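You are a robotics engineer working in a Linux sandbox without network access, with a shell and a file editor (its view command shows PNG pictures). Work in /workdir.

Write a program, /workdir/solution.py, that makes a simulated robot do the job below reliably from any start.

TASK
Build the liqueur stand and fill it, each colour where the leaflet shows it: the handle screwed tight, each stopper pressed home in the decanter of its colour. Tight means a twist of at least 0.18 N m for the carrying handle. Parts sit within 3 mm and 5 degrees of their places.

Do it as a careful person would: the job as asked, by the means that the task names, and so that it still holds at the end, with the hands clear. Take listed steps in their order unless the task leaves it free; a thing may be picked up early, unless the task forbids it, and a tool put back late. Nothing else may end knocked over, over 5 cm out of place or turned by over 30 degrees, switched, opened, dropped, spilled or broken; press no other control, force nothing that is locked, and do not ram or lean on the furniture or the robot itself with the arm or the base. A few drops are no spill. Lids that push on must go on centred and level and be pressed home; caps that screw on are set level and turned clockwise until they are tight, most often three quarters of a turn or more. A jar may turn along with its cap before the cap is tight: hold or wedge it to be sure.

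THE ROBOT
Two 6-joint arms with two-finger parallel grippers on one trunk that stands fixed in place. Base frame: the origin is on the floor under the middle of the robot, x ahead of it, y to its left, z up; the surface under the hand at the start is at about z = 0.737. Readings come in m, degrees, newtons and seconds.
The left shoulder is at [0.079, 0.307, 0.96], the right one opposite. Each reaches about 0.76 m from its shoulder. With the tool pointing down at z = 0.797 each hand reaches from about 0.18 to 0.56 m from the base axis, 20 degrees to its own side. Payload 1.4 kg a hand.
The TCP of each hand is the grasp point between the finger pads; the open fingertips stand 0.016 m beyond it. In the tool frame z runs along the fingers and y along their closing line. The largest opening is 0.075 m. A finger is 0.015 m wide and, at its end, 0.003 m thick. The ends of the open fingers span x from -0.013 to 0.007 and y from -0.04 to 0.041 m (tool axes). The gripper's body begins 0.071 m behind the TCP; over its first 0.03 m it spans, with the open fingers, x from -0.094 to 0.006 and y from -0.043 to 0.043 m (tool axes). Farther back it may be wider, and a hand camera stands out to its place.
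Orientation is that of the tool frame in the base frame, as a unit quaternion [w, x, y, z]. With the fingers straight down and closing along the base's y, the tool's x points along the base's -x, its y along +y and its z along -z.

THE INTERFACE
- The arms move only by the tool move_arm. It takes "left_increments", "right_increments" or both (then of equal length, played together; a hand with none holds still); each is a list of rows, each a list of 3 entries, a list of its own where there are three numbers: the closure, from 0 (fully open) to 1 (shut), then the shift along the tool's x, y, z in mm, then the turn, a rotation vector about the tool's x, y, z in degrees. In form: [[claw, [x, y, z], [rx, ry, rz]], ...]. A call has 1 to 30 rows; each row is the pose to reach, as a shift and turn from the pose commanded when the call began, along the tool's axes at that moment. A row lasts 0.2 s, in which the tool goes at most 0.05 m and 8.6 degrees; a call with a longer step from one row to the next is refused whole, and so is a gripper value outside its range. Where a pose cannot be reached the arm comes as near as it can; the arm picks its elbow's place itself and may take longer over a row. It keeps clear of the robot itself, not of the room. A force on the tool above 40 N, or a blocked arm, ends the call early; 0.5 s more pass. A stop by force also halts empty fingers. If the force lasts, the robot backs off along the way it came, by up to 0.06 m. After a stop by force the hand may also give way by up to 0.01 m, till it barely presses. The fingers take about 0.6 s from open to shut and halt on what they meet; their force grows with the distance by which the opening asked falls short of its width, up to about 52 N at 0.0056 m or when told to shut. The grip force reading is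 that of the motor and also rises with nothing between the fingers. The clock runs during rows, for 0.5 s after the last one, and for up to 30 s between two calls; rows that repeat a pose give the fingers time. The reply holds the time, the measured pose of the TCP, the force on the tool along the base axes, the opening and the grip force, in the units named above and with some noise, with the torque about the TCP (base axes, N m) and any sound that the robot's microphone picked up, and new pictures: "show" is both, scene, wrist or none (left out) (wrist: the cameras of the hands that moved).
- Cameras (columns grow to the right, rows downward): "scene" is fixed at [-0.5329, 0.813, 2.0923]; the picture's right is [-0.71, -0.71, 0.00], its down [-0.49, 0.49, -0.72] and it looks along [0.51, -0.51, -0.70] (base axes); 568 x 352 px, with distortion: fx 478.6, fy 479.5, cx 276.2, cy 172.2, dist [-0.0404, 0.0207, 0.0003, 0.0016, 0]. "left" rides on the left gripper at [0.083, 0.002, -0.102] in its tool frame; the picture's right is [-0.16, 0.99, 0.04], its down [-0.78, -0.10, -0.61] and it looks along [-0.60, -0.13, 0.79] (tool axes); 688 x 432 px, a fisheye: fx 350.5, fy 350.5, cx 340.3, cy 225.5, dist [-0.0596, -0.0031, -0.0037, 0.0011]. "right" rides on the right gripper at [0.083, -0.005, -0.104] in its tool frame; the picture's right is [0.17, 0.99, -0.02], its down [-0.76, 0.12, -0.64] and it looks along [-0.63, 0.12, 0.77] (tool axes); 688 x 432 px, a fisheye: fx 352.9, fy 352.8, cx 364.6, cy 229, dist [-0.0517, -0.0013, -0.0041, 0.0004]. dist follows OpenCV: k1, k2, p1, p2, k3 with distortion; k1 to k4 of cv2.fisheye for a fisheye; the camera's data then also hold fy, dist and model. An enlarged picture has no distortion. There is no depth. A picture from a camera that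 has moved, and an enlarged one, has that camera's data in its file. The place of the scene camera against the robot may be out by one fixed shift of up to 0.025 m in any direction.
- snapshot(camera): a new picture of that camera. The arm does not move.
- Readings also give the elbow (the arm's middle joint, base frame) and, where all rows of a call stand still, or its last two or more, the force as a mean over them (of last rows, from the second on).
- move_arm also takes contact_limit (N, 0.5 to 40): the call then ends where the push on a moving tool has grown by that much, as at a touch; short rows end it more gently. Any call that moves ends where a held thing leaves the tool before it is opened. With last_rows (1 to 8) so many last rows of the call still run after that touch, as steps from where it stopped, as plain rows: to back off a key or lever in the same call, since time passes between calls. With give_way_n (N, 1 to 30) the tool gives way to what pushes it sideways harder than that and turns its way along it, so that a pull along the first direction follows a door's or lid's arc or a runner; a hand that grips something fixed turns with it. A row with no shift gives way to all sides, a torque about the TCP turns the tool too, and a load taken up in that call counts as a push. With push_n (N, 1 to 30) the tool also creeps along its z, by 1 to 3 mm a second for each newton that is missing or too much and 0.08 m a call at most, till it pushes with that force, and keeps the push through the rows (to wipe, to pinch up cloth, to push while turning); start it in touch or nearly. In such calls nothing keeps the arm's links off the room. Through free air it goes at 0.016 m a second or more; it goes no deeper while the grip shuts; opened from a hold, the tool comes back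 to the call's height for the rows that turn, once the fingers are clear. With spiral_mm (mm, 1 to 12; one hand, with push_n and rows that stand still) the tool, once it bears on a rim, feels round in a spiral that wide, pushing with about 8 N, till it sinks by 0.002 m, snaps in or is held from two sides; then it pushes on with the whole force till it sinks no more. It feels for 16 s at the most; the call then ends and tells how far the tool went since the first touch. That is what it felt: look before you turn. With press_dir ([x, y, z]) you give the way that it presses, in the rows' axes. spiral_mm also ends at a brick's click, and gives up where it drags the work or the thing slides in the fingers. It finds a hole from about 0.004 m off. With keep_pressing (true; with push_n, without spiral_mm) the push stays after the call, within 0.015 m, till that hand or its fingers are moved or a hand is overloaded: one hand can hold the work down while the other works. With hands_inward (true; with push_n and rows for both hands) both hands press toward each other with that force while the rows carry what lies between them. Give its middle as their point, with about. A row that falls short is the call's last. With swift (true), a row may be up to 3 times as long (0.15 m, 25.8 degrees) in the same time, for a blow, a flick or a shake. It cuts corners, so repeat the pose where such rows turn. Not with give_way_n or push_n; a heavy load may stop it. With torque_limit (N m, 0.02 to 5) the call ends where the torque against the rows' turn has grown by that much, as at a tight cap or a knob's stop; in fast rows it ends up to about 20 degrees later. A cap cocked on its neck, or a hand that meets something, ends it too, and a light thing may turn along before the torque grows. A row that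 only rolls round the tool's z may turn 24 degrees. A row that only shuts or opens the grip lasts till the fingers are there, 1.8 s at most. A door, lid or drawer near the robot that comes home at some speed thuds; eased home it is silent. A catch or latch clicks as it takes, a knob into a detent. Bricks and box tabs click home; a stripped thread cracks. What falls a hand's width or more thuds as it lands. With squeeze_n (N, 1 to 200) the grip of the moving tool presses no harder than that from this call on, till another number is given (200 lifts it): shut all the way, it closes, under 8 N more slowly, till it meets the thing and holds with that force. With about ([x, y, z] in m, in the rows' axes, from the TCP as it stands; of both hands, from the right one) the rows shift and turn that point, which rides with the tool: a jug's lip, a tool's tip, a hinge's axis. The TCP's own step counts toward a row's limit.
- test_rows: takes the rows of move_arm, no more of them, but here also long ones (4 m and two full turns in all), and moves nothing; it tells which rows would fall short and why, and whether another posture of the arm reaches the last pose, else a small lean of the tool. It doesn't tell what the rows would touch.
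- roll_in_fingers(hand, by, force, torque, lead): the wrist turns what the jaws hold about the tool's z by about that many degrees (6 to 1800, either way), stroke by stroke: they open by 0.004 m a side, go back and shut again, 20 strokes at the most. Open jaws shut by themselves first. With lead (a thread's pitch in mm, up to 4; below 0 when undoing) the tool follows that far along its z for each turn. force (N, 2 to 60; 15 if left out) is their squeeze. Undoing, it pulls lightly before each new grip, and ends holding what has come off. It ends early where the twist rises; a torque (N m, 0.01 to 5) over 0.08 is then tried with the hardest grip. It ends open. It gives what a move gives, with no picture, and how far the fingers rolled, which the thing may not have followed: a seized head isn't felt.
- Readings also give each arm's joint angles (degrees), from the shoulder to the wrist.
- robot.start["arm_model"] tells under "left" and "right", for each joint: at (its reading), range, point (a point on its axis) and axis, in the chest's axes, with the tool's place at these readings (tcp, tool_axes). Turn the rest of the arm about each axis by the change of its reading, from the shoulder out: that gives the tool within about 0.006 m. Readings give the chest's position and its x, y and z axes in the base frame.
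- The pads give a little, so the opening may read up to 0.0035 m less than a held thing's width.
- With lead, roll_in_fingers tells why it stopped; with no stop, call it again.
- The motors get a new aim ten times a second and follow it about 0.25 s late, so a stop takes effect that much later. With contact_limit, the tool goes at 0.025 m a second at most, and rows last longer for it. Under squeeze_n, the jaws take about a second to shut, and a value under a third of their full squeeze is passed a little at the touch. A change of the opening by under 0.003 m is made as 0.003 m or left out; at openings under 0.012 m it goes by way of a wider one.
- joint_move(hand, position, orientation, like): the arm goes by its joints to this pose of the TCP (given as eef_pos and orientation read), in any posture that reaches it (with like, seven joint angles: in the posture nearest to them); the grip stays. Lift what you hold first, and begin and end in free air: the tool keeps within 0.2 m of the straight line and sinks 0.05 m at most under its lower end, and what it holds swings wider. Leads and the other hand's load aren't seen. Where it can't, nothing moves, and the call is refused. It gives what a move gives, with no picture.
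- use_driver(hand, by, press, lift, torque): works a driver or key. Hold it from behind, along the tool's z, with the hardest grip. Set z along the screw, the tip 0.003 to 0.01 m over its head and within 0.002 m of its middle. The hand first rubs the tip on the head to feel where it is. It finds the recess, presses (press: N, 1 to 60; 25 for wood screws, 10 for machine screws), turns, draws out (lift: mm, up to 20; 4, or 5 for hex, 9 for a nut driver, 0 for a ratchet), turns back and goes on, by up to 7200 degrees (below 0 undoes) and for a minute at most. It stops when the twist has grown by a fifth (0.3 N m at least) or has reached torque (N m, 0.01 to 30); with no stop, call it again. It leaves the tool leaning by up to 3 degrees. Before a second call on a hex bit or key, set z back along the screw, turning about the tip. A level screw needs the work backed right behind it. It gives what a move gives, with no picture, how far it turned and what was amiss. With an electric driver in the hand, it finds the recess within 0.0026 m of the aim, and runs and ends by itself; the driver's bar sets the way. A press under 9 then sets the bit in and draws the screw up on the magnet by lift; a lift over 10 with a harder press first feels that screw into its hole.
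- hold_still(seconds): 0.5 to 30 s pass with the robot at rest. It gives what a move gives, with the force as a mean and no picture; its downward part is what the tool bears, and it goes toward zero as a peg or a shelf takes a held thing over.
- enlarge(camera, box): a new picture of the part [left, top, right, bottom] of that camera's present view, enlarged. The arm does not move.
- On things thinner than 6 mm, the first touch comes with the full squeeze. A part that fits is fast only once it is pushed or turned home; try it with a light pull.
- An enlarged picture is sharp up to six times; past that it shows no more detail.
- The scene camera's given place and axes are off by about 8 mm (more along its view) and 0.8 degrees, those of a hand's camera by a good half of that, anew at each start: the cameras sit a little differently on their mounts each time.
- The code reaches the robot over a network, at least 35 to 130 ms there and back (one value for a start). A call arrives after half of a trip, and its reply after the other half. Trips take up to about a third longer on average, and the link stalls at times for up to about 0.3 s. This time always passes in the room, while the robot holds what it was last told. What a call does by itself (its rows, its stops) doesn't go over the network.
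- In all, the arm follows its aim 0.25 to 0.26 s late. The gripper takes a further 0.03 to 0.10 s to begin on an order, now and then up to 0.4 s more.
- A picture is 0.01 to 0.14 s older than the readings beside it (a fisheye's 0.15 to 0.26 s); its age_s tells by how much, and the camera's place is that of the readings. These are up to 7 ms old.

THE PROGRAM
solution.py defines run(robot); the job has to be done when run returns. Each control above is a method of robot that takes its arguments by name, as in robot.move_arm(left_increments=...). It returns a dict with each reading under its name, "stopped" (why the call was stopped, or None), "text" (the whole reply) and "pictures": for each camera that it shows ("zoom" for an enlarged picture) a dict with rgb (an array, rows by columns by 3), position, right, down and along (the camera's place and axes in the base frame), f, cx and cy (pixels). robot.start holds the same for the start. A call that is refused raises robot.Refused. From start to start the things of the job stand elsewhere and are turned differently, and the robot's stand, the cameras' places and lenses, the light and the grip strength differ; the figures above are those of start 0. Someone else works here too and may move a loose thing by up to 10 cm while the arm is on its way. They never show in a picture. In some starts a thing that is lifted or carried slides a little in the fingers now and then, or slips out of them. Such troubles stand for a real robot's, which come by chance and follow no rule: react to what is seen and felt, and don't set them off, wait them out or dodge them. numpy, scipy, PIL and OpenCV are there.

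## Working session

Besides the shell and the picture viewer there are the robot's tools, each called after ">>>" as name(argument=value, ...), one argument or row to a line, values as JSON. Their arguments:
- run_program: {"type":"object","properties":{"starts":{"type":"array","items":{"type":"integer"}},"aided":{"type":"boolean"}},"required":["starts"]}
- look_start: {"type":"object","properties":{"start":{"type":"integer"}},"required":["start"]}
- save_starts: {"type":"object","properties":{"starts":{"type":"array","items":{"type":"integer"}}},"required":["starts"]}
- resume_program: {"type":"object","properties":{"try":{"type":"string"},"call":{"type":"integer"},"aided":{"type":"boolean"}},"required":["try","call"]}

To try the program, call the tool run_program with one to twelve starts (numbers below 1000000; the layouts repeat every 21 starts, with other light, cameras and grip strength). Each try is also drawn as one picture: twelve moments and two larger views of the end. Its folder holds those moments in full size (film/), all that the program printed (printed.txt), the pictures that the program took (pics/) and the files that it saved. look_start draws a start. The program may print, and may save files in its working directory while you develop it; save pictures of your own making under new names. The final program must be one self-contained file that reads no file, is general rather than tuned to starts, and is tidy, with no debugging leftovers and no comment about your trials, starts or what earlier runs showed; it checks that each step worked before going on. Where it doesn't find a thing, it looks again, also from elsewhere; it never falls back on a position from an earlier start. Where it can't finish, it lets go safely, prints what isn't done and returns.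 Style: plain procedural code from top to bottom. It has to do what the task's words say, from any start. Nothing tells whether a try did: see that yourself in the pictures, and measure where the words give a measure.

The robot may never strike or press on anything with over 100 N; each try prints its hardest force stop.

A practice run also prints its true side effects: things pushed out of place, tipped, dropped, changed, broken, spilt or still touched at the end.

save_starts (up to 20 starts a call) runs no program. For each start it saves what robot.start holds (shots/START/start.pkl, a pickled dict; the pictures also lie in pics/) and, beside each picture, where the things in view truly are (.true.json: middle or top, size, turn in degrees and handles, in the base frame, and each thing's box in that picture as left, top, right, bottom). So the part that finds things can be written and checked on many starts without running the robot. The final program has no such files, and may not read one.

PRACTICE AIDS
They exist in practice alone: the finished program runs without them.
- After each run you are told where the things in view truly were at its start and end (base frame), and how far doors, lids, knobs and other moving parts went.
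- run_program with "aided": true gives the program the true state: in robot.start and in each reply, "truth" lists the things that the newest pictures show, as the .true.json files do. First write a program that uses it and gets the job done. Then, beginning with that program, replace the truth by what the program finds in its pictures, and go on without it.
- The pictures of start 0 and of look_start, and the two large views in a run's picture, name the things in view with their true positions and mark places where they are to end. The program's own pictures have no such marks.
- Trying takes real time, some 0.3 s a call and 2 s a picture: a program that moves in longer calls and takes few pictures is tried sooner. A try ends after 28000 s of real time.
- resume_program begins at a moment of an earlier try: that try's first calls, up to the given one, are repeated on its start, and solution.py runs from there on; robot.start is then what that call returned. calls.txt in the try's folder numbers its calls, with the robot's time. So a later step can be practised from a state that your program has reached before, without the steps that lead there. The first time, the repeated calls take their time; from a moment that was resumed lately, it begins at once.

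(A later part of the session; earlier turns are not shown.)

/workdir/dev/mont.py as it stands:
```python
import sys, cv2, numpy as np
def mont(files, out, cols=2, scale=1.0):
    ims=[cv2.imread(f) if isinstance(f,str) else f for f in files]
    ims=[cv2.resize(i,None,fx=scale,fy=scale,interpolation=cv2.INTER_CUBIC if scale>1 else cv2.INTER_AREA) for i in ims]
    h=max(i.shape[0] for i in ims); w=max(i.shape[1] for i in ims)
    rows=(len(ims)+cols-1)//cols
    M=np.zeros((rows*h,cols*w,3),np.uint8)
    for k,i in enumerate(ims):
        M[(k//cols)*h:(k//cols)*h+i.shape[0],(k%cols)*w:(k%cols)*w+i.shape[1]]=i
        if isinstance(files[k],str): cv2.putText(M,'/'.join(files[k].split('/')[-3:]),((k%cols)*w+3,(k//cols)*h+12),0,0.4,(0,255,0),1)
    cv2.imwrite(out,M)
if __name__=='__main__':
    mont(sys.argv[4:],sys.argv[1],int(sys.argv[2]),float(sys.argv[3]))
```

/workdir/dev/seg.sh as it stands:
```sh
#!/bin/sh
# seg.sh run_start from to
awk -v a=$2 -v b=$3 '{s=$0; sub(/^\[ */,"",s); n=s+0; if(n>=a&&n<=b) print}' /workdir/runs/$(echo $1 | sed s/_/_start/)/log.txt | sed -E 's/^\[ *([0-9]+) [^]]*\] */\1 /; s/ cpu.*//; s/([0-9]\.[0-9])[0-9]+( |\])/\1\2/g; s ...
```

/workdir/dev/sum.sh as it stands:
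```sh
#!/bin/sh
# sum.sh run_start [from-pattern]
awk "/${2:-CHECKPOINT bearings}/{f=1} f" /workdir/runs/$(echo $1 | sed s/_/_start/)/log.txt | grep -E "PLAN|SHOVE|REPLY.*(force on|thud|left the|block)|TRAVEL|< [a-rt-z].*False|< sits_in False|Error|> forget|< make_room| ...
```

>>> run_program(
  starts=[184,152,153,156,159,162,165,167],
)

```text
start 184: the program ran to its end; ended at 1197 s after 724 calls; force stops 0; side effects: none; picture: runs/029_start184/film.png
truly, at the start (base frame, m): liqueur stand base middle [0.546, -0.074, 0.773], turned 92.0 degrees; brass pillar middle [0.455, 0.251, 0.763], turned 171.0 degrees; brass pillar middle [0.41, 0.011, 0.763], turned 158.0 degrees; brass pillar middle [0.452, 0.196, 0.763], turned 125.0 degrees; brass pillar middle [0.367, 0.045, 0.763], turned 150.0 degrees; gallery plate middle [0.588, 0.249, 0.761], turned -92.0 degrees; opaline glass middle [0.743, -0.29, 0.767], turned 106.0 degrees; opaline glass middle [0.706, -0.128, 0.767], turned -74.0 degrees; opaline glass middle [0.483, -0.517, 0.767], turned -73.0 degrees; opaline glass middle [0.417, -0.273, 0.767], turned -77.0 degrees; opaline glass middle [0.65, -0.253, 0.767], turned 77.0 degrees; opaline glass middle [0.479, -0.257, 0.767], turned -51.0 degrees; opaline decanter middle [0.505, -0.407, 0.799], turned -53.0 degrees; opaline decanter middle [0.402, -0.083, 0.799], turned 176.0 degrees; carrying handle middle [0.652, -0.426, 0.755], turned -128.0 degrees; stopper middle [0.419, -0.217, 0.751], turned -87.0 degrees
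truly, at the end (base frame, m): liqueur stand base middle [0.533, -0.058, 0.773], turned 107.0 degrees; brass pillar middle [0.568, 0.063, 0.774], turned 152.0 degrees; brass pillar middle [0.498, -0.18, 0.774], turned -28.0 degrees; brass pillar middle [0.435, 0.022, 0.774], turned 151.0 degrees; brass pillar middle [0.631, -0.138, 0.774], turned 123.0 degrees; gallery plate middle [0.532, -0.058, 0.792], turned -73.0 degrees; opaline glass middle [0.461, -0.018, 0.791], turned 107.0 degrees; opaline glass middle [0.478, -0.073, 0.791], turned -104.0 degrees; opaline glass middle [0.496, -0.133, 0.791], turned -50.0 degrees; opaline glass middle [0.588, -0.04, 0.791], turned -78.0 degrees; opaline glass middle [0.569, 0.016, 0.791], turned 66.0 degrees; opaline glass middle [0.604, -0.097, 0.791], turned 26.0 degrees; opaline decanter middle [0.55, -0.112, 0.822], turned 11.0 degrees; opaline decanter middle [0.515, -0.004, 0.822], turned 81.0 degrees; carrying handle middle [0.533, -0.058, 0.856], turned 152.0 degrees; stopper middle [0.55, -0.112, 0.887], turned -118.0 degrees
Not done: pressing the stoppers home, and all that follows it.

start 152: the program ran to its end; ended at 1381 s after 832 calls; force stops 0; side effects: none; picture: runs/029_start152/film.png
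truly, at the start (base frame, m): liqueur stand base middle [0.545, 0.107, 0.775], turned -91.0 degrees; brass pillar middle [0.397, 0.122, 0.766], turned -39.0 degrees; brass pillar middle [0.714, 0.262, 0.766], turned 167.0 degrees; brass pillar middle [0.373, 0.159, 0.766], turned -9.0 degrees; brass pillar middle [0.344, 0.311, 0.766], turned 110.0 degrees; gallery plate middle [0.559, 0.413, 0.766], turned -92.0 degrees; opaline glass middle [0.51, -0.39, 0.769], turned -160.0 degrees; opaline glass middle [0.47, -0.166, 0.769], turned 41.0 degrees; opaline glass middle [0.414, -0.382, 0.769], turned 71.0 degrees; opaline glass middle [0.533, -0.145, 0.769], turned -1.0 degrees; opaline glass middle [0.637, -0.176, 0.769], turned 96.0 degrees; opaline glass middle [0.467, -0.271, 0.769], turned 134.0 degrees; opaline decanter middle [0.561, -0.27, 0.799], turned -154.0 degrees; opaline decanter middle [0.63, -0.36, 0.799], turned 6.0 degrees; carrying handle middle [0.668, -0.099, 0.758], turned 149.0 degrees; stopper middle [0.388, -0.04, 0.755], turned -13.0 degrees
truly, at the end (base frame, m): liqueur stand base middle [0.544, 0.108, 0.775], turned -91.0 degrees; brass pillar middle [0.478, 0.011, 0.776], turned 139.0 degrees; brass pillar middle [0.607, 0.009, 0.776], turned 121.0 degrees; brass pillar middle [0.481, 0.208, 0.776], turned -65.0 degrees; brass pillar middle [0.611, 0.205, 0.776], turned -106.0 degrees; gallery plate middle [0.544, 0.109, 0.793], turned -91.0 degrees; opaline glass middle [0.6, 0.164, 0.791], turned -93.0 degrees; opaline glass middle [0.597, 0.052, 0.791], turned 112.0 degrees; opaline glass middle [0.597, 0.108, 0.791], turned 20.0 degrees; opaline glass middle [0.492, 0.165, 0.791], turned 6.0 degrees; opaline glass middle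 [0.491, 0.11, 0.791], turned 98.0 degrees; opaline glass middle [0.49, 0.054, 0.791], turned -175.0 degrees; opaline decanter middle [0.546, 0.162, 0.821], turned -125.0 degrees; opaline decanter middle [0.544, 0.057, 0.821], turned 128.0 degrees; carrying handle middle [0.544, 0.108, 0.852], turned -110.0 degrees; stopper middle [0.546, 0.162, 0.881], turned 100.0 degrees
The stand is built and filled.

start 153: the program ran to its end; ended at 1011 s after 656 calls; force stops 0; side effects: none; picture: runs/029_start153/film.png
truly, at the start (base frame, m): liqueur stand base middle [0.51, -0.08, 0.772], turned -96.0 degrees; brass pillar middle [0.471, 0.09, 0.763], turned 66.0 degrees; brass pillar middle [0.389, 0.039, 0.763], turned 65.0 degrees; brass pillar middle [0.459, 0.376, 0.763], turned 55.0 degrees; brass pillar middle [0.641, 0.08, 0.763], turned 31.0 degrees; gallery plate middle [0.598, 0.26, 0.762], turned -74.0 degrees; opaline glass middle [0.367, -0.446, 0.767], turned -50.0 degrees; opaline glass middle [0.5, -0.467, 0.767], turned -180.0 degrees; opaline glass middle [0.679, -0.12, 0.767], turned 102.0 degrees; opaline glass middle [0.572, -0.375, 0.767], turned -68.0 degrees; opaline glass middle [0.327, -0.115, 0.767], turned -130.0 degrees; opaline glass middle [0.514, -0.276, 0.767], turned 166.0 degrees; opaline decanter middle [0.35, -0.234, 0.798], turned 154.0 degrees; opaline decanter middle [0.689, -0.025, 0.798], turned -127.0 degrees; carrying handle middle [0.42, -0.368, 0.755], turned -32.0 degrees; stopper middle [0.374, -0.06, 0.751], turned 80.0 degrees
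truly, at the end (base frame, m): liqueur stand base middle [0.508, -0.08, 0.772], turned -98.0 degrees; brass pillar middle [0.561, -0.192, 0.774], turned 24.0 degrees; brass pillar middle [0.425, -0.172, 0.774], turned -140.0 degrees; brass pillar middle [0.454, 0.032, 0.774], turned -24.0 degrees; brass pillar middle [0.59, 0.013, 0.774], turned 17.0 degrees; gallery plate middle [0.508, -0.079, 0.791], turned -98.0 degrees; opaline glass middle [0.572, -0.031, 0.79], turned -101.0 degrees; opaline glass middle [0.564, -0.087, 0.79], turned -51.0 degrees; opaline glass middle [0.555, -0.146, 0.79], turned 55.0 degrees; opaline glass middle [0.444, -0.128, 0.79], turned -94.0 degrees; opaline glass middle [0.453, -0.072, 0.79], turned -110.0 degrees; opaline glass middle [0.461, -0.013, 0.79], turned -168.0 degrees; opaline decanter middle [0.515, -0.026, 0.821], turned 166.0 degrees; opaline decanter middle [0.5, -0.134, 0.821], turned -86.0 degrees; carrying handle middle [0.508, -0.08, 0.853], turned -120.0 degrees; stopper middle [0.515, -0.026, 0.884], turned 177.0 degrees
The stand is built and filled.

start 156: the program ran to its end; ended at 1178 s after 744 calls; force stops 0; side effects: none; picture: runs/029_start156/film.png
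truly, at the start (base frame, m): liqueur stand base middle [0.507, -0.068, 0.772], turned -82.0 degrees; brass pillar middle [0.367, 0.012, 0.763], turned -108.0 degrees; brass pillar middle [0.507, 0.24, 0.763], turned -75.0 degrees; brass pillar middle [0.37, -0.078, 0.763], turned 170.0 degrees; brass pillar middle [0.467, 0.103, 0.763], turned -156.0 degrees; gallery plate middle [0.639, 0.209, 0.763], turned 54.0 degrees; opaline glass middle [0.565, -0.349, 0.766], turned -133.0 degrees; opaline glass middle [0.444, -0.455, 0.766], turned 100.0 degrees; opaline glass middle [0.693, -0.401, 0.766], turned 171.0 degrees; opaline glass middle [0.369, -0.276, 0.766], turned 69.0 degrees; opaline glass middle [0.469, -0.388, 0.766], turned -109.0 degrees; opaline glass middle [0.692, -0.254, 0.766], turned -143.0 degrees; opaline decanter middle [0.598, -0.249, 0.797], turned -118.0 degrees; opaline decanter middle [0.679, -0.537, 0.797], turned 3.0 degrees; carrying handle middle [0.528, -0.422, 0.755], turned 103.0 degrees; stopper middle [0.343, 0.356, 0.751], turned -152.0 degrees
truly, at the end (base frame, m): liqueur stand base middle [0.507, -0.068, 0.772], turned -82.0 degrees; brass pillar middle [0.586, -0.159, 0.773], turned -121.0 degrees; brass pillar middle [0.56, 0.041, 0.773], turned -125.0 degrees; brass pillar middle [0.454, -0.177, 0.773], turned -13.0 degrees; brass pillar middle [0.428, 0.023, 0.773], turned 16.0 degrees; gallery plate middle [0.506, -0.068, 0.79], turned 98.0 degrees; opaline glass middle [0.553, -0.005, 0.789], turned -179.0 degrees; opaline glass middle [0.56, -0.06, 0.789], turned 133.0 degrees; opaline glass middle [0.568, -0.116, 0.789], turned -133.0 degrees; opaline glass middle [0.452, -0.076, 0.789], turned -124.0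 degrees; opaline glass middle [0.444, -0.02, 0.789], turned -40.0 degrees; opaline glass middle [0.459, -0.131, 0.789], turned 158.0 degrees; opaline decanter middle [0.499, -0.015, 0.819], turned -91.0 degrees; opaline decanter middle [0.514, -0.122, 0.819], turned 74.0 degrees; carrying handle middle [0.507, -0.068, 0.851], turned -46.0 degrees; stopper middle [0.499, -0.015, 0.881], turned 172.0 degrees
The stand is built and filled.

start 159: the program ran to its end; ended at 1094 s after 675 calls; force stops 0; side effects: none; picture: runs/029_start159/film.png
truly, at the start (base frame, m): liqueur stand base middle [0.527, 0.025, 0.78], turned -103.0 degrees; brass pillar middle [0.489, 0.352, 0.77], turned -131.0 degrees; brass pillar middle [0.365, 0.382, 0.77], turned 75.0 degrees; brass pillar middle [0.415, 0.108, 0.77], turned 43.0 degrees; brass pillar middle [0.365, 0.124, 0.77], turned -150.0 degrees; gallery plate middle [0.623, 0.381, 0.769], turned -60.0 degrees; opaline glass middle [0.615, -0.368, 0.774], turned 142.0 degrees; opaline glass middle [0.532, -0.202, 0.774], turned -82.0 degrees; opaline glass middle [0.404, -0.132, 0.774], turned -26.0 degrees; opaline glass middle [0.432, -0.192, 0.774], turned 115.0 degrees; opaline glass middle [0.415, 0.063, 0.774], turned 102.0 degrees; opaline glass middle [0.504, -0.268, 0.774], turned -51.0 degrees; opaline decanter middle [0.548, -0.394, 0.805], turned -163.0 degrees; opaline decanter middle [0.721, -0.185, 0.805], turned -43.0 degrees; carrying handle middle [0.679, -0.072, 0.762], turned -141.0 degrees; stopper middle [0.342, 0.467, 0.759], turned -111.0 degrees
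truly, at the end (base frame, m): liqueur stand base middle [0.528, 0.024, 0.78], turned -103.0 degrees; brass pillar middle [0.439, -0.06, 0.781], turned 22.0 degrees; brass pillar middle [0.617, 0.108, 0.781], turned 47.0 degrees; brass pillar middle [0.486, 0.139, 0.781], turned -126.0 degrees; brass pillar middle [0.57, -0.091, 0.781], turned -177.0 degrees; gallery plate middle [0.529, 0.024, 0.798], turned -103.0 degrees; opaline glass middle [0.569, -0.046, 0.797], turned -127.0 degrees; opaline glass middle [0.583, 0.012, 0.797], turned 12.0 degrees; opaline glass middle [0.596, 0.068, 0.797], turned -5.0 degrees; opaline glass middle [0.488, 0.094, 0.797], turned -157.0 degrees; opaline glass middle [0.476, 0.037, 0.797], turned 86.0 degrees; opaline glass middle [0.461, -0.018, 0.797], turned -38.0 degrees; opaline decanter middle [0.542, 0.076, 0.828], turned 170.0 degrees; opaline decanter middle [0.516, -0.029, 0.828], turned -5.0 degrees; carrying handle middle [0.528, 0.024, 0.86], turned 100.0 degrees; stopper middle [0.541, 0.076, 0.892], turned 139.0 degrees
The stand is built and filled.

start 162: the program ran to its end; ended at 1251 s after 816 calls; force stops 0; side effects: none; picture: runs/029_start162/film.png
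truly, at the start (base frame, m): liqueur stand base middle [0.546, -0.078, 0.773], turned -87.0 degrees; brass pillar middle [0.48, 0.22, 0.763], turned -88.0 degrees; brass pillar middle [0.357, 0.294, 0.763], turned 100.0 degrees; brass pillar middle [0.359, 0.361, 0.763], turned -43.0 degrees; brass pillar middle [0.553, 0.088, 0.763], turned -85.0 degrees; gallery plate middle [0.625, 0.257, 0.764], turned -84.0 degrees; opaline glass middle [0.41, 0.025, 0.767], turned -15.0 degrees; opaline glass middle [0.653, -0.262, 0.767], turned -24.0 degrees; opaline glass middle [0.6, -0.34, 0.767], turned 180.0 degrees; opaline glass middle [0.41, -0.143, 0.767], turned 101.0 degrees; opaline glass middle [0.756, -0.359, 0.767], turned 64.0 degrees; opaline glass middle [0.526, -0.408, 0.767], turned 7.0 degrees; opaline decanter middle [0.732, -0.132, 0.797], turned 23.0 degrees; opaline decanter middle [0.516, -0.255, 0.797], turned -88.0 degrees; carrying handle middle [0.403, -0.378, 0.756], turned -92.0 degrees; stopper middle [0.466, 0.324, 0.752], turned -64.0 degrees
truly, at the end (base frame, m): liqueur stand base middle [0.526, -0.037, 0.773], turned -114.0 degrees; brass pillar middle [0.627, 0.027, 0.774], turned -129.0 degrees; brass pillar middle [0.425, -0.102, 0.774], turned 81.0 degrees; brass pillar middle [0.506, 0.081, 0.774], turned -69.0 degrees; brass pillar middle [0.547, -0.156, 0.774], turned -99.0 degrees; gallery plate middle [0.525, -0.037, 0.795], turned -115.0 degrees; opaline glass middle [0.41, 0.025, 0.767], turned -15.0 degrees; opaline glass middle [0.653, -0.262, 0.767], turned -24.0 degrees; opaline glass middle [0.6, -0.34, 0.767], turned 180.0 degrees; opaline glass middle [0.457, -0.358, 0.767], turned 65.0 degrees; opaline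 glass middle [0.756, -0.359, 0.767], turned 64.0 degrees; opaline glass middle [0.526, -0.408, 0.767], turned 7.0 degrees; opaline decanter middle [0.732, -0.132, 0.797], turned 23.0 degrees; opaline decanter middle [0.516, -0.255, 0.797], turned -88.0 degrees; carrying handle middle [0.526, -0.037, 0.856], turned 82.0 degrees; stopper middle [0.466, 0.324, 0.752], turned -64.0 degrees
Not done: screwing the handle tight, and all that follows it.

start 165: the program ran to its end; ended at 1264 s after 762 calls; force stops 0; side effects: none; picture: runs/029_start165/film.png
truly, at the start (base frame, m): liqueur stand base middle [0.463, -0.081, 0.773], turned -93.0 degrees; brass pillar middle [0.385, 0.123, 0.764], turned -46.0 degrees; brass pillar middle [0.394, 0.23, 0.764], turned 69.0 degrees; brass pillar middle [0.296, 0.066, 0.764], turned -135.0 degrees; brass pillar middle [0.329, 0.406, 0.764], turned 75.0 degrees; gallery plate middle [0.52, 0.292, 0.763], turned 102.0 degrees; opaline glass middle [0.485, -0.493, 0.768], turned 19.0 degrees; opaline glass middle [0.336, -0.194, 0.768], turned 166.0 degrees; opaline glass middle [0.427, -0.255, 0.768], turned 174.0 degrees; opaline glass middle [0.609, -0.179, 0.768], turned 27.0 degrees; opaline glass middle [0.461, -0.316, 0.768], turned 66.0 degrees; opaline glass middle [0.366, -0.319, 0.768], turned 151.0 degrees; opaline decanter middle [0.355, -0.418, 0.799], turned -161.0 degrees; opaline decanter middle [0.698, -0.338, 0.799], turned 33.0 degrees; carrying handle middle [0.573, -0.391, 0.756], turned 129.0 degrees; stopper middle [0.274, 0.01, 0.752], turned -43.0 degrees
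truly, at the end (base frame, m): liqueur stand base middle [0.463, -0.08, 0.773], turned -93.0 degrees; brass pillar middle [0.527, -0.186, 0.775], turned -80.0 degrees; brass pillar middle [0.401, 0.025, 0.775], turned -19.0 degrees; brass pillar middle [0.391, -0.18, 0.775], turned 31.0 degrees; brass pillar middle [0.536, 0.019, 0.775], turned -174.0 degrees; gallery plate middle [0.463, -0.08, 0.792], turned 88.0 degrees; opaline glass middle [0.517, -0.141, 0.791], turned 125.0 degrees; opaline glass middle [0.52, -0.083, 0.791], turned -9.0 degrees; opaline glass middle [0.52, -0.024, 0.791], turned 117.0 degrees; opaline glass middle [0.406, -0.135, 0.791], turned -23.0 degrees; opaline glass middle [0.409, -0.019, 0.791], turned 109.0 degrees; opaline glass middle [0.408, -0.077, 0.791], turned -116.0 degrees; opaline decanter middle [0.465, -0.024, 0.821], turned 1.0 degrees; opaline decanter middle [0.461, -0.135, 0.822], turned 98.0 degrees; carrying handle middle [0.463, -0.08, 0.854], turned 145.0 degrees; stopper middle [0.465, -0.024, 0.884], turned 161.0 degrees
The stand is built and filled.

start 167: the program ran to its end; ended at 1103 s after 685 calls; force stops 0; side effects: none; picture: runs/029_start167/film.png
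truly, at the start (base frame, m): liqueur stand base middle [0.504, -0.085, 0.77], turned -71.0 degrees; brass pillar middle [0.395, 0.061, 0.761], turned -92.0 degrees; brass pillar middle [0.439, 0.247, 0.761], turned 88.0 degrees; brass pillar middle [0.447, 0.392, 0.761], turned -34.0 degrees; brass pillar middle [0.364, 0.021, 0.761], turned -105.0 degrees; gallery plate middle [0.579, 0.265, 0.764], turned 90.0 degrees; opaline glass middle [0.678, -0.216, 0.765], turned 112.0 degrees; opaline glass middle [0.373, -0.226, 0.765], turned -34.0 degrees; opaline glass middle [0.724, -0.441, 0.765], turned 170.0 degrees; opaline glass middle [0.51, -0.51, 0.765], turned 69.0 degrees; opaline glass middle [0.374, -0.145, 0.765], turned -20.0 degrees; opaline glass middle [0.364, -0.515, 0.765], turned 73.0 degrees; opaline decanter middle [0.652, -0.29, 0.794], turned 149.0 degrees; opaline decanter middle [0.757, -0.23, 0.794], turned -111.0 degrees; carrying handle middle [0.445, -0.393, 0.754], turned -159.0 degrees; stopper middle [0.526, 0.089, 0.75], turned 88.0 degrees
truly, at the end (base frame, m): liqueur stand base middle [0.534, -0.161, 0.77], turned -80.0 degrees; brass pillar middle [0.613, -0.246, 0.772], turned -159.0 degrees; brass pillar middle [0.58, -0.055, 0.772], turned -5.0 degrees; brass pillar middle [0.454, -0.076, 0.772], turned -27.0 degrees; brass pillar middle [0.487, -0.267, 0.772], turned 21.0 degrees; gallery plate middle [0.534, -0.161, 0.788], turned 100.0 degrees; opaline glass middle [0.594, -0.206, 0.787], turned 155.0 degrees; opaline glass middle [0.586, -0.153, 0.787], turned -38.0 degrees; opaline glass middle [0.578, -0.098, 0.787], turned 168.0 degrees; opaline glass middle [0.472, -0.116, 0.787], turned -48.0 degrees; opaline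 glass middle [0.482, -0.17, 0.787], turned 162.0 degrees; opaline glass middle [0.49, -0.224, 0.787], turned 98.0 degrees; opaline decanter middle [0.526, -0.108, 0.816], turned 101.0 degrees; opaline decanter middle [0.543, -0.212, 0.816], turned -78.0 degrees; carrying handle middle [0.534, -0.161, 0.847], turned 102.0 degrees; stopper middle [0.526, -0.108, 0.875], turned 166.0 degrees
The stand is built and filled.
```

```bash
cd /workdir/dev; ./sum.sh 029_162 | tail -22; echo ======; ./sum.sh 029_184 | tail -12; for s in 152 153 156 159 165 167; do echo == $s; ./sum.sh 029_$s | grep -v PLAN; done
```

```text
343 PLAN handle 0.93 right direct [ 380.54 -436 762] [ 0 0 -0] to [522 -83 798]
360 > find_stand_again right
369 > find_stand_again right
378 > find_stand_again right
381 < lead_in False
387 PLAN handle 0.65 left direct [497.73 138 844 ] [ 0 0 -0] to [522 -83 798]
404 > find_stand_again left
411 > find_stand_again left
418 > find_stand_again left
420 < lead_in False
428 PLAN handle 0.65 right direct [496.17 134 844 ] [ 0 0 -0] to [522 -83 798]
445 > find_stand_again right
453 > find_stand_again right
461 > find_stand_again right
464 < lead_in False
471 PLAN handle 0.4 right direct [ 560.03 -309 845 ] [ 0 0 -0] to [522 -83 798]
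488 > find_stand_again right
497 > find_stand_again right
504 > find_stand_again right
506 < lead_in False
513 PLAN handle 0.4 right direct [ 409.97 -517 845] [ 0 -0 -0] to [522 -83 798]
529 > find_stand_again right
======
499 PLAN glass 1.46 right direct [ 710.55 -134 792] [ 0 0 -0] to [487 -76 761]
523 PLAN glass 1.49 right direct [ 744. -294.55 792] [ 0 0 -0 ] to [469 -18 761]
549 PLAN glass 1.8 left direct [ 424.58 -268 791] [ 0 -0 -0 ] to [596 -41 761]
576 PLAN glass 1.16 right direct [ 484.12 -256 793 ] [ 0 -0 -0] to [615 -98. 761]
601 PLAN glass 1.27 right direct [ 653.36 -257 793 ] [ 0 0 -0] to [579 15 762]
628 PLAN decanter 0.57 right direct [ 511.75 -409 846] [ 0 0 -0 ] to [ 558 -113 762]
656 PLAN decanter 0.65 right direct [ 469.86 -341 846] [ 0 0 -0] to [526 -4 763]
681 PLAN stopper 1.42 right direct [ 426.35 -213 759] [ 0 -0 -0] to [ 558 -112 868]
722 PLAN stopper inf None direct None to [525.36 -4.47 868]
722 < make_room dict
722 < bring None
722 < press_home False
== 152
490 > find_stand_again left
628 > forget decanterblue
628 < pick False
703 < pick False
708 < pick False
724 < lead_in False
== 153
== 156
298 > forget handlebrass
298 < pick False
== 159
481 > forget glassblue
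483 > forget glassblue
483 < pick False
== 165
182 REPLY {} right joints allow a turn about the tool's z of: [10.0, -20.0] / stopped in row 5 (right hand): the held thing left t
183 > forget pillarbrass
183 < pick False
430 > forget glassblue
430 < pick False
== 167
108 > find_stand_again right
```

```bash
cd /workdir/dev; ./sum.sh 029_162 | head -16; ./seg.sh 029_162 300 344 | grep -v best_of | cut -c1-200 | tail -75
```

```text
106 PLAN pillar 1.39 left direct [481.77 207 774] [ 0 -0 -0] to [604 6 751]
132 PLAN pillar 1.39 right direct [550.35 68 774] [ 0 0 -0] to [ 605 -193 753]
192 PLAN pillar 0.95 left direct [371.9 352 776] [-0. -0. -1.] to [470 0 754]
217 PLAN pillar 1.52 left direct [364.87 291 773] [ 0 -0 -0] to [ 476 -196 753]
240 PLAN plate 1.22 left direct [630.78 236 768] [ 0 0 -0] to [541 -93 790]
280 > find_stand_again right
286 > forget platewood
319 > forget glasspink
319 > forget glassblue
343 PLAN handle 0.93 right direct [ 380.54 -436 762] [ 0 0 -0] to [522 -83 798]
360 > find_stand_again right
369 > find_stand_again right
378 > find_stand_again right
381 < lead_in False
387 PLAN handle 0.65 left direct [497.73 138 844 ] [ 0 0 -0] to [522 -83 798]
404 > find_stand_again left
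300 < scan None
302 > scan right [0.5 -0.1 0.7] 0.25
303 < scan None
304 > scan right [0.3 -0.6 0.7] 0.25
305 < scan None
307 > scan left [0.8 0.0 0.7] 0.25
308 < scan None
310 > scan right [0.8 -0.1 0.7] 0.25
311 < scan None
312 > scan right [0.5 -0.1 0.7] 0.25
313 < scan None
315 > scan left [0.2 0.3 0.7] 0.25
316 < scan None
318 > scan right [0.7 -0.4 0.7] 0.25
319 > forget glasspink
319 < forget None
319 > forget glassblue
319 < forget None
319 < scan None
320 > scan right [0.5 -0.3 0.7] 0.25
322 < scan None
323 > scan right [0.5 -0.2 0.7] 0.25
325 < scan None
326 > scan right [0.4 -0.4 0.7] 0.25
328 < scan None
329 > scan right [0.5 -0.7 0.7] 0.25
330 < scan None
331 > scan right [0.5 -0.1 0.7] 0.25
332 < scan None
333 > scan right [0.8 -0.1 0.7] 0.25
334 < scan None
335 > scan right [0.5 -0.1 0.7] 0.25
336 < scan None
338 > scan left [0.8 0.1 0.7] 0.25
339 < scan None
341 > scan right [0.2 -0.0 0.7] 0.25
343 < scan None
343 < take_stock True
343 PLAN handle 0.9 right direct [380.5 -436.7 762.2] [0.0 0.4 -0.8] to [522.2 -83.0 798.4]
343 CHECKPOINT move handle 343
343 MOVE handle 0.9 right plate [380.5 -436.7 762.2] [0.0 0.4 -0.8] [1. -0.0 -0.] grip [-6.9 0. 105.1] 44
343 > pick dict
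344 > scan right [0.3 -0.3 0.7] 0.16
```

```bash
cd /workdir/dev; ./seg.sh 029_162 258 288 | grep -v best_of | cut -c1-200
```

```text
258 stand base 0.75/208 d [1.1 -0.5 -0.8] [-0.0 0.0 57.3] foot [542.2 -94.4 0.0]
258 stand base 0.75/208 d [5.0 -0.6 -0.3] [-0.0 0.0 57.3] foot [542.2 -94.4 0.0]
258 stand base 0.74/208 d [-2.8 -0.4 -1.2] [-0.0 0.0 57.3] foot [542.3 -94.4 0.0]
259 glide l [1.5 -1.7 -19.7] miss [-1.2 0.0 -0.5] [0.3 0.4 -0.4] F [-7.4 7.3 0.5] [0.0 0.0 -0.0] w 53.8 
260 in_hand plate 0.98/306 d [-0. 0. -0.2] [0.3 -0.3 57.2] foot [540.8 -94.3 67.7]
260 stand base 0.54/153 d [-1.2 -0.9 -0.3] [-0.0 0.0 57.3] foot [541.0 -95.4 -0.3]
260 stand base 0.46/154 d [1.0 -1.0 0.3] [-0.0 -0.0 57.3] foot [539.3 -95.3 -0.0]
260 stand base 0.49/154 d [-3.7 -0.8 -1.1] [0. 0.0 57.3] foot [542.4 -95.5 -0.6]
261 glide l [0.0 -1.0 0.3] miss [-0.0 0.1 -0.4] [0.2 0.2 -0.3] F [-3.6 4. -0.3] [-0.0 0.0 -0.0] w 53.8 
262 in_hand plate 0.98/306 d [0.0 0. -0.0] [0.3 -0.2 57.2] foot [540.9 -95.2 67.6]
262 stand base 0.54/154 d [-0.4 -0.2 0.6] [-0.0 -0. 57.3] foot [540.5 -95.7 0.2]
262 stand base 0.51/153 d [0.4 -0.2 1.4] [-0.1 -0.0 57.3] foot [537.5 -95.5 0.6]
262 stand base 0.48/155 d [-2.8 -0.2 -0.1] [-0. 0.0 57.3] foot [542.2 -95.7 -0.0]
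262 > sink left [538.5 -94.4 804.9] dict 4
263 glide l [-0.8 -0.1 -10.4] miss [0.1 0.3 0.5] [0.2 0.3 -0.2] F [0.8 0.7 1.7] [-0.0 0.0 -0.0] w 53.8 
264 glide l [-0.0 -0.5 -6.5] miss [0.1 0.2 1.2] [0.2 0.4 -0.2] F [-1.5 1.3 1.3] [0. 0.1 -0.0] w 53.8 
265 glide l [-0.0 -0.2 -6.1] miss [0.0 0.3 4.6] [0.1 0.3 -0.1] F [-1.8 0.8 6.8] [-0.5 0.4 -0.2] w 53.8 
265 < sink True
265 < lead_in True
267 glide l [-0.0 0.2 40.] miss [1.2 -1.2 0.7] [-0.3 -0.3 -0.0] F [1.2 -1.6 -2.2] [0.0 -0.0 0.] w 68.8 
267 > sits_in left platewood dict
268 sits_in plate 0.71/320 d [0.1 0.4 0.4] [0.0 0.0 57.3] foot [540.7 -95.2 48.8]
268 sits_in plate 0.70/321 d [0.2 0.0 -2.1] [0.0 0.0 57.3] foot [540.7 -95.2 48.8]
268 < sits_in True
268 < bring platewood
270 > scan right [0.5 -0.1 0.7] 0.16
271 < scan None
272 stand plate 0.90/660 d [-1.2 0.4 -0.6] [0.1 -0.0 57.3] foot [539.3 -95.2 47.7]
272 stand plate 0.90/660 d [2.1 0.7 -2.8] [0.1 -0.0 57.3] foot [539.3 -95.2 47.7]
272 stand plate 0.90/660 d [-4.5 0.1 1.4] [0.1 -0.0 57.3] foot [539.3 -95.2 47.7]
273 glide r [-2.3 -0.4 -2.4] miss [-0.6 -0.5 -1.2] [-0.0 0.2 0.1] F [6.1 3.1 -0.7] [0.0 0.0 0.0] w 68.2 
274 glide r [0.6 0.5 -34.7] miss [-0.1 -0.2 0.8] [0.2 -0.1 0.0] F [-9.3 -5.4 -0.3] [0.0 -0.0 0.0] w 68.2 
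275 measure plate 0.74/214 d [0.1 0.4 -0.7] [0.1 -0. 57.3] foot [539.5 -94.8 46.9]
275 measure plate 0.74/214 d [1.8 0.5 -1.8] [0.1 0. 57.3] foot [539.5 -94.8 46.9]
275 measure plate 0.75/213 d [-1.4 0.3 0.2] [0.1 0.0 57.3] foot [539.5 -94.8 46.9]
276 glide r [0.3 0.7 -5.6] miss [-0.1 0.0 1.4] [0.2 -0.2 0.1] F [0.3 -1.2 1.4] [0.0 0.0 0.0] w 68.2 
278 glide r [-27.6 26.3 0.] miss [5.2 -8.7 4.2] [-2.8 -1.0 3.9] F [-1.7 -4.8 3.5] [0.0 0.0 0.8] w 53.6 
280 glide r [0.2 0.6 39.9] miss [-0.6 -0.5 -0.3] [-0.1 -0.0 0.1] F [6.5 3. 0.1] [-0.0 0.0 0.0] w 68.8 
280 > find_stand_again right
282 < find_stand_again None
283 > scan right [0.5 -0.0 0.7] 0.16
284 < scan None
285 stand plate 0.30/648 d [-1.6 -0.4 1.0] [0.0 0.1 57.3] foot [520.5 -83.5 49.4]
285 stand plate 0.33/668 d [-0.6 -0.3 1.2] [-0. 0.3 57.2] foot [518.3 -82.6 51.7]
285 stand plate 0.27/648 d [-4.3 0.2 2.6] [0.0 0.1 57.3] foot [521.1 -83.4 48.8]
285 stand plate 0.29/650 d [-1.6 -0.5 0.9] [0.0 0.1 57.3] foot [520.6 -83.6 49.3]
285 stand plate 0.34/655 d [-0.0 0.0 0.5] [-0.0 0.1 57.3] foot [518.8 -82.2 51.0]
285 stand plate 0.28/645 d [-2.8 0.6 0.9] [0.0 0.1 57.3] foot [522.7 -83.0 47.1]
285 stand plate 0.28/646 d [-1.2 -0.4 0.5] [0.0 0.1 57.3] foot [521. -83.5 48.9]
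285 stand plate 0.34/653 d [0.0 0.0 0.6] [-0.0 0.2 57.3] foot [518.9 -82.2 51.1]
285 stand plate 0.28/645 d [-2.7 0.7 0.9] [0.0 0.1 57.3] foot [522.7 -83.0 47.1]
286 stand plate 0.29/645 d [-1.7 -0.2 1.] [0.0 0.1 57.3] foot [520.5 -83.3 49.3]
286 stand plate 0.32/680 d [8.0 -2.3 -3.9] [0.0 0.1 57.3] foot [517.8 -82.7 52.4]
286 stand plate 0.29/597 d [-10.1 2.7 5.3] [0. -0.0 57.3] foot [524.5 -82.9 45.6]
286 stand plate 0.29/646 d [-1.7 -0.2 0.8] [0.0 0.1 57.3] foot [520.5 -83.2 49.2]
286 stand plate 0.29/694 d [5.4 -2.5 -0.8] [-0.0 0.1 57.3] foot [515.2 -82.9 55.5]
286 stand plate 0.25/599 d [-8.3 2.8 3.7] [-0.0 -0.0 57.3] foot [526.3 -82.8 44.1]
286 stand plate 0.28/646 d [-1.2 0.0 0.3] [0.0 0.1 57.3] foot [520.9 -82.9 48.6]
286 stand plate 0.29/694 d [5.4 -2.5 -0.9] [-0.0 0.1 57.3] foot [515.2 -82.8 55.4]
286 stand plate 0.20/594 d [-7.6 2.9 2.8] [-0.1 -0.0 57.3] foot [527.0 -82.7 43.1]
286 > forget platewood
286 < forget None
286 > bring handle dict
286 > take_stock (handle)
287 > scan right [0.5 -0.0 0.7] 0.25
288 < scan None
```

```bash
cd /workdir/dev; python3 show.py a 2 0.9 '029_162:n in (272,282,285,286)'
```

```text
4
```

View /workdir/v/a.png

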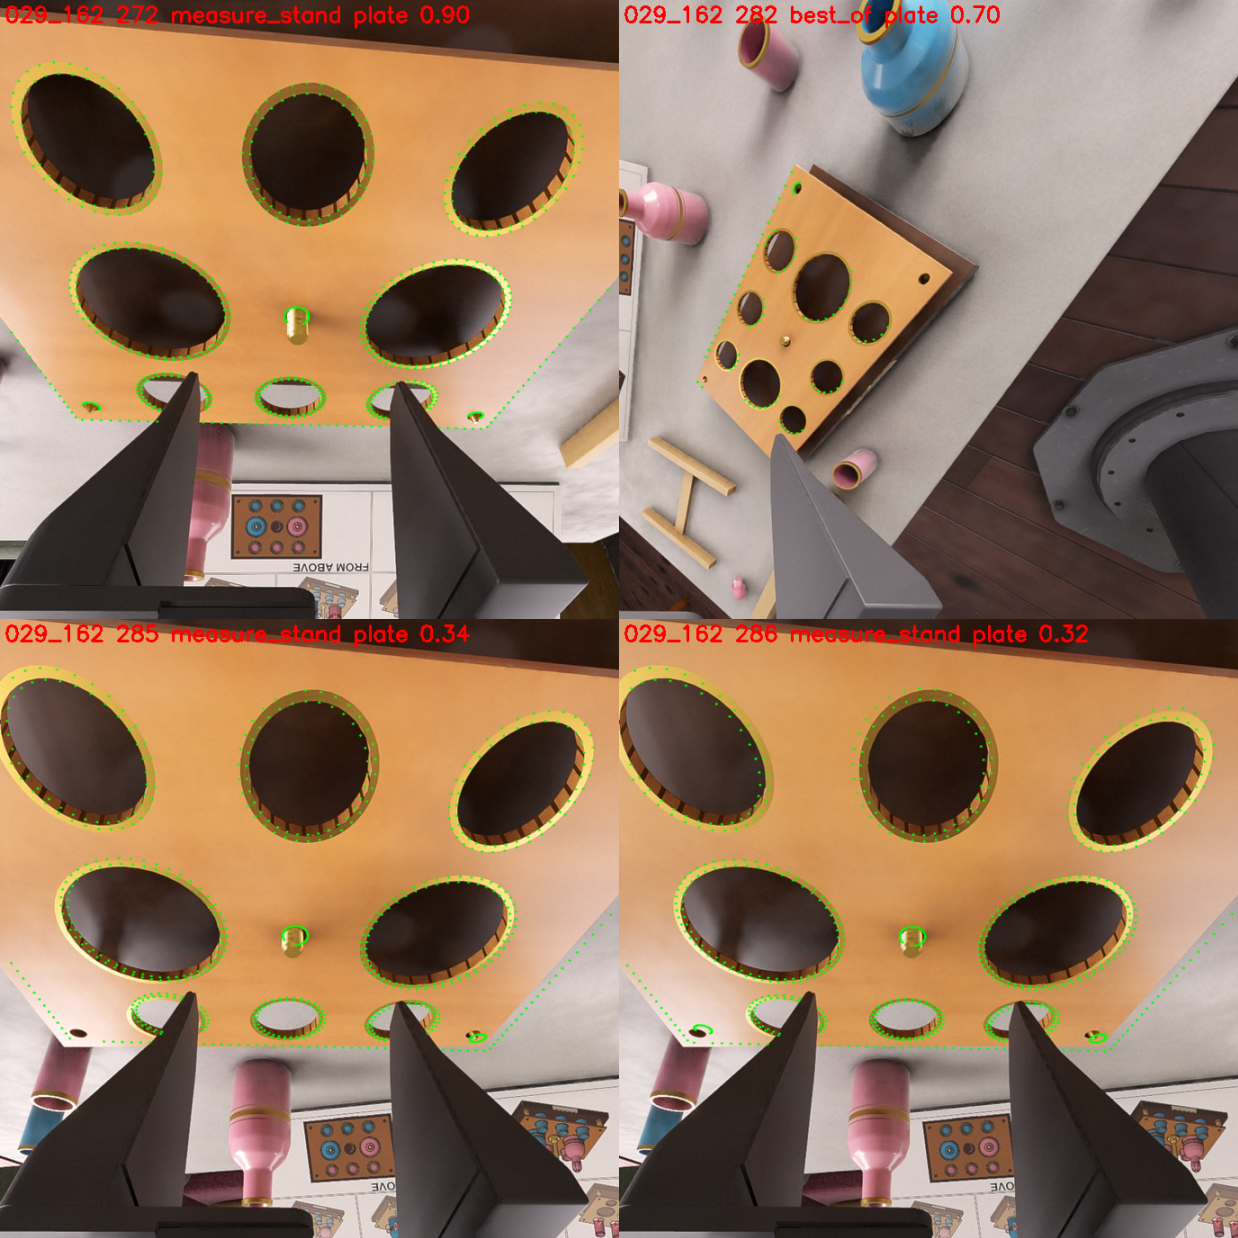

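```bash
cd /workdir/runs; for d in 027_* 029_*; do grep -B2 "> find_stand_again" $d/log.txt | grep -E "glide.* w (4[5-9]|5[0-9]|6[0-2])\." | sed "s/^/$d /" | cut -c1-190; done; echo; for d in 025_* 027_* 029_*; do grep "fit sits_in plate" $d/log.txt | tail -1 | sed -E "s/^.*plate/$d/" ; done
```

```text
027_start149 [ 269  377.8   525]   glide r [-38.31   1.3    0.  ] miss [14.03 -1.71  2.12] [-0.91 -2.95  2.71] F [ 7.8  0.  -0.4] [-0.14  0.14  0.54] w 57.8 
027_start149 [ 282  399.2   554]   glide r [-18.36   2.47   0.  ] miss [15.14 -2.48  2.45] [-0.9  -3.01  2.55] F [ 7.6 -1.3  0.3] [0.1  0.12 0.53] w 57.8 
027_start151 [ 295  456.4   607]   glide l [-6.39  6.89  0.  ] miss [ 4.06 -2.18  2.73] [-1.23 -0.78  4.07] F [-3.5  2.1  1.5] [-0.07 -0.05  0.73] w 53.6 
027_start151 [ 310  481.8   640]   glide l [-5.57  2.69  0.  ] miss [ 4.07 -2.87  2.6 ] [-0.98 -1.25  3.98] F [ 5.3 -5.1  2.2] [0.13 0.12 0.75] w 53.6 
027_start157 [ 234  372.0   485]   glide r [-28.72  24.85   0.  ] miss [17.77 -9.45  3.41] [-1.5  -3.84 -4.17] F [ 7.7 -2.5  2.3] [ 0.31 -0.13 -0.57] w 57.0 
027_start157 [ 247  394.2   517]   glide r [-22.33  14.95   0.  ] miss [15.62 -5.4   2.72] [-0.91 -3.38 -3.09] F [ 6.4 -2.9  1.1] [ 0.18 -0.12 -0.4 ] w 57.0 
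027_start164 [ 258  406.7   535]   glide l [-7.18 -6.27  0.  ] miss [ 1.73 -2.31  2.57] [ 1.01  0.13 -2.98] F [-6.2  4.6  1.6] [-0.08 -0.03 -0.65] w 51.5 
027_start164 [ 273  435.9   570]   glide r [0.06 0.58 0.  ] miss [ 0.88 -1.98  2.01] [ 0.49 -0.19 -3.17] F [2.8 6.2 3.9] [-0.51  0.4  -0.79] w 51.5 
029_start162 [ 278  414.9   590]   glide r [-27.65  26.32   0.  ] miss [ 5.23 -8.73  4.28] [-2.85 -1.07  3.9 ] F [-1.7 -4.8  3.5] [0.03 0.07 0.8 ] w 53.6 
029_start184 [ 297  494.0   697]     glide l [ 0.   -0.05 19.66] miss [-1.12  0.96 -5.43] [0.35 0.37 0.02] F [ 3.9 -4.  -3.6] [ 0.    0.05 -0.04] w 56.2 
029_start184 [ 321  534.3   761]   glide r [-29.91  24.95   0.  ] miss [15.63 -7.65  3.85] [-1.09 -3.35 -5.71] F [ 2.9 -2.4  2.6] [ 0.14 -0.16 -0.85] w 56.2 
029_start184 [ 335  558.9   796]   glide r [-18.58   9.85   0.  ] miss [15.6  -5.09  3.09] [-0.06 -3.06 -5.25] F [8.4 0.1 1.5] [ 0.15  0.26 -0.81] w 56.6 

025_start126 0.89/244 d [-0.17 -0.68  1.31] axis [ 0.04  0.11 57.3 ] foot [459.6  -47.81  50.53]
025_start127 0.69/246 d [-0.05 -0.17  0.8 ] axis [-0.07 -0.06 57.3 ] foot [577.34  53.66  52.2 ]
025_start128 0.56/231 d [-0.2   1.03 -2.27] axis [-0.11 -0.12 57.3 ] foot [ 526.32 -175.75   51.41]
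025_start137 0.76/304 d [-0.22 -0.01  0.9 ] axis [-0.03  0.03 57.3 ] foot [478.18 334.49  49.91]
025_start139 0.83/262 d [ 0.48 -0.22  0.2 ] axis [ 0.23  0.09 57.3 ] foot [449.41 -50.21  53.8 ]
025_start143 0.72/233 d [ 1.39 -0.74  2.03] axis [-0.02  0.22 57.3 ] foot [603.54  27.95  48.14]
027_start149 0.71/247 d [-0.4   0.43  0.86] axis [ 0.02  0.03 57.3 ] foot [ 535.09 -202.33   52.61]
027_start151 0.75/241 d [ 0.55 -1.71  1.91] axis [ 0.1   0.15 57.3 ] foot [566.52 -33.72  50.26]
027_start154 0.70/258 d [-0.06 -0.29  0.17] axis [ 0.02  0.13 57.3 ] foot [ 559.16 -136.26   50.75]
027_start157 0.65/315 d [0.12 0.77 0.71] axis [ 0.11 -0.13 57.3 ] foot [ 549.81 -150.35   52.45]
027_start161 0.55/269 d [-0.38  1.35 -1.01] axis [-0.02  0.02 57.3 ] foot [ 543.78 -160.38   52.81]
027_start163 0.82/235 d [-0.47 -0.27 -0.2 ] axis [ 0.16  0.06 57.3 ] foot [600.35 -25.81  51.76]
027_start164 0.75/238 d [-0.74  0.34  1.52] axis [ 0.14  0.06 57.3 ] foot [608.15  32.52  47.87]
027_start166 0.68/249 d [-0.2   0.25  0.65] axis [ 0.09  0.22 57.3 ] foot [548.85 -89.56  51.54]
029_start152 0.80/237 d [-0.06  0.16 -0.4 ] axis [ 0.09 -0.01 57.3 ] foot [529.64 105.61  48.19]
029_start153 0.73/243 d [-0.25  0.29  0.23] axis [ 0.14  0.08 57.3 ] foot [518.17 -75.27  49.78]
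029_start156 0.71/240 d [0.24 0.06 0.82] axis [ 0.18  0.1  57.3 ] foot [509.34 -67.72  48.75]
029_start159 0.77/239 d [-0.15 -0.42  0.87] axis [ 0.07  0.03 57.3 ] foot [532.38  21.02  49.57]
029_start162 0.70/321 d [ 0.23  0.07 -2.18] axis [ 0.06  0.02 57.3 ] foot [540.71 -95.24  48.82]
029_start165 0.84/245 d [ 0.43 -0.1   0.73] axis [ 0.08  0.05 57.3 ] foot [460.14 -70.3   49.96]
029_start167 0.74/247 d [-0.81 -0.06  0.79] axis [ 0.06 -0.01 57.3 ] foot [ 529.28 -166.31   48.03]
029_start184 0.76/242 d [-0.09 -0.49 -0.36] axis [ 0.13  0.07 57.3 ] foot [556.04 -78.63  51.29]
```

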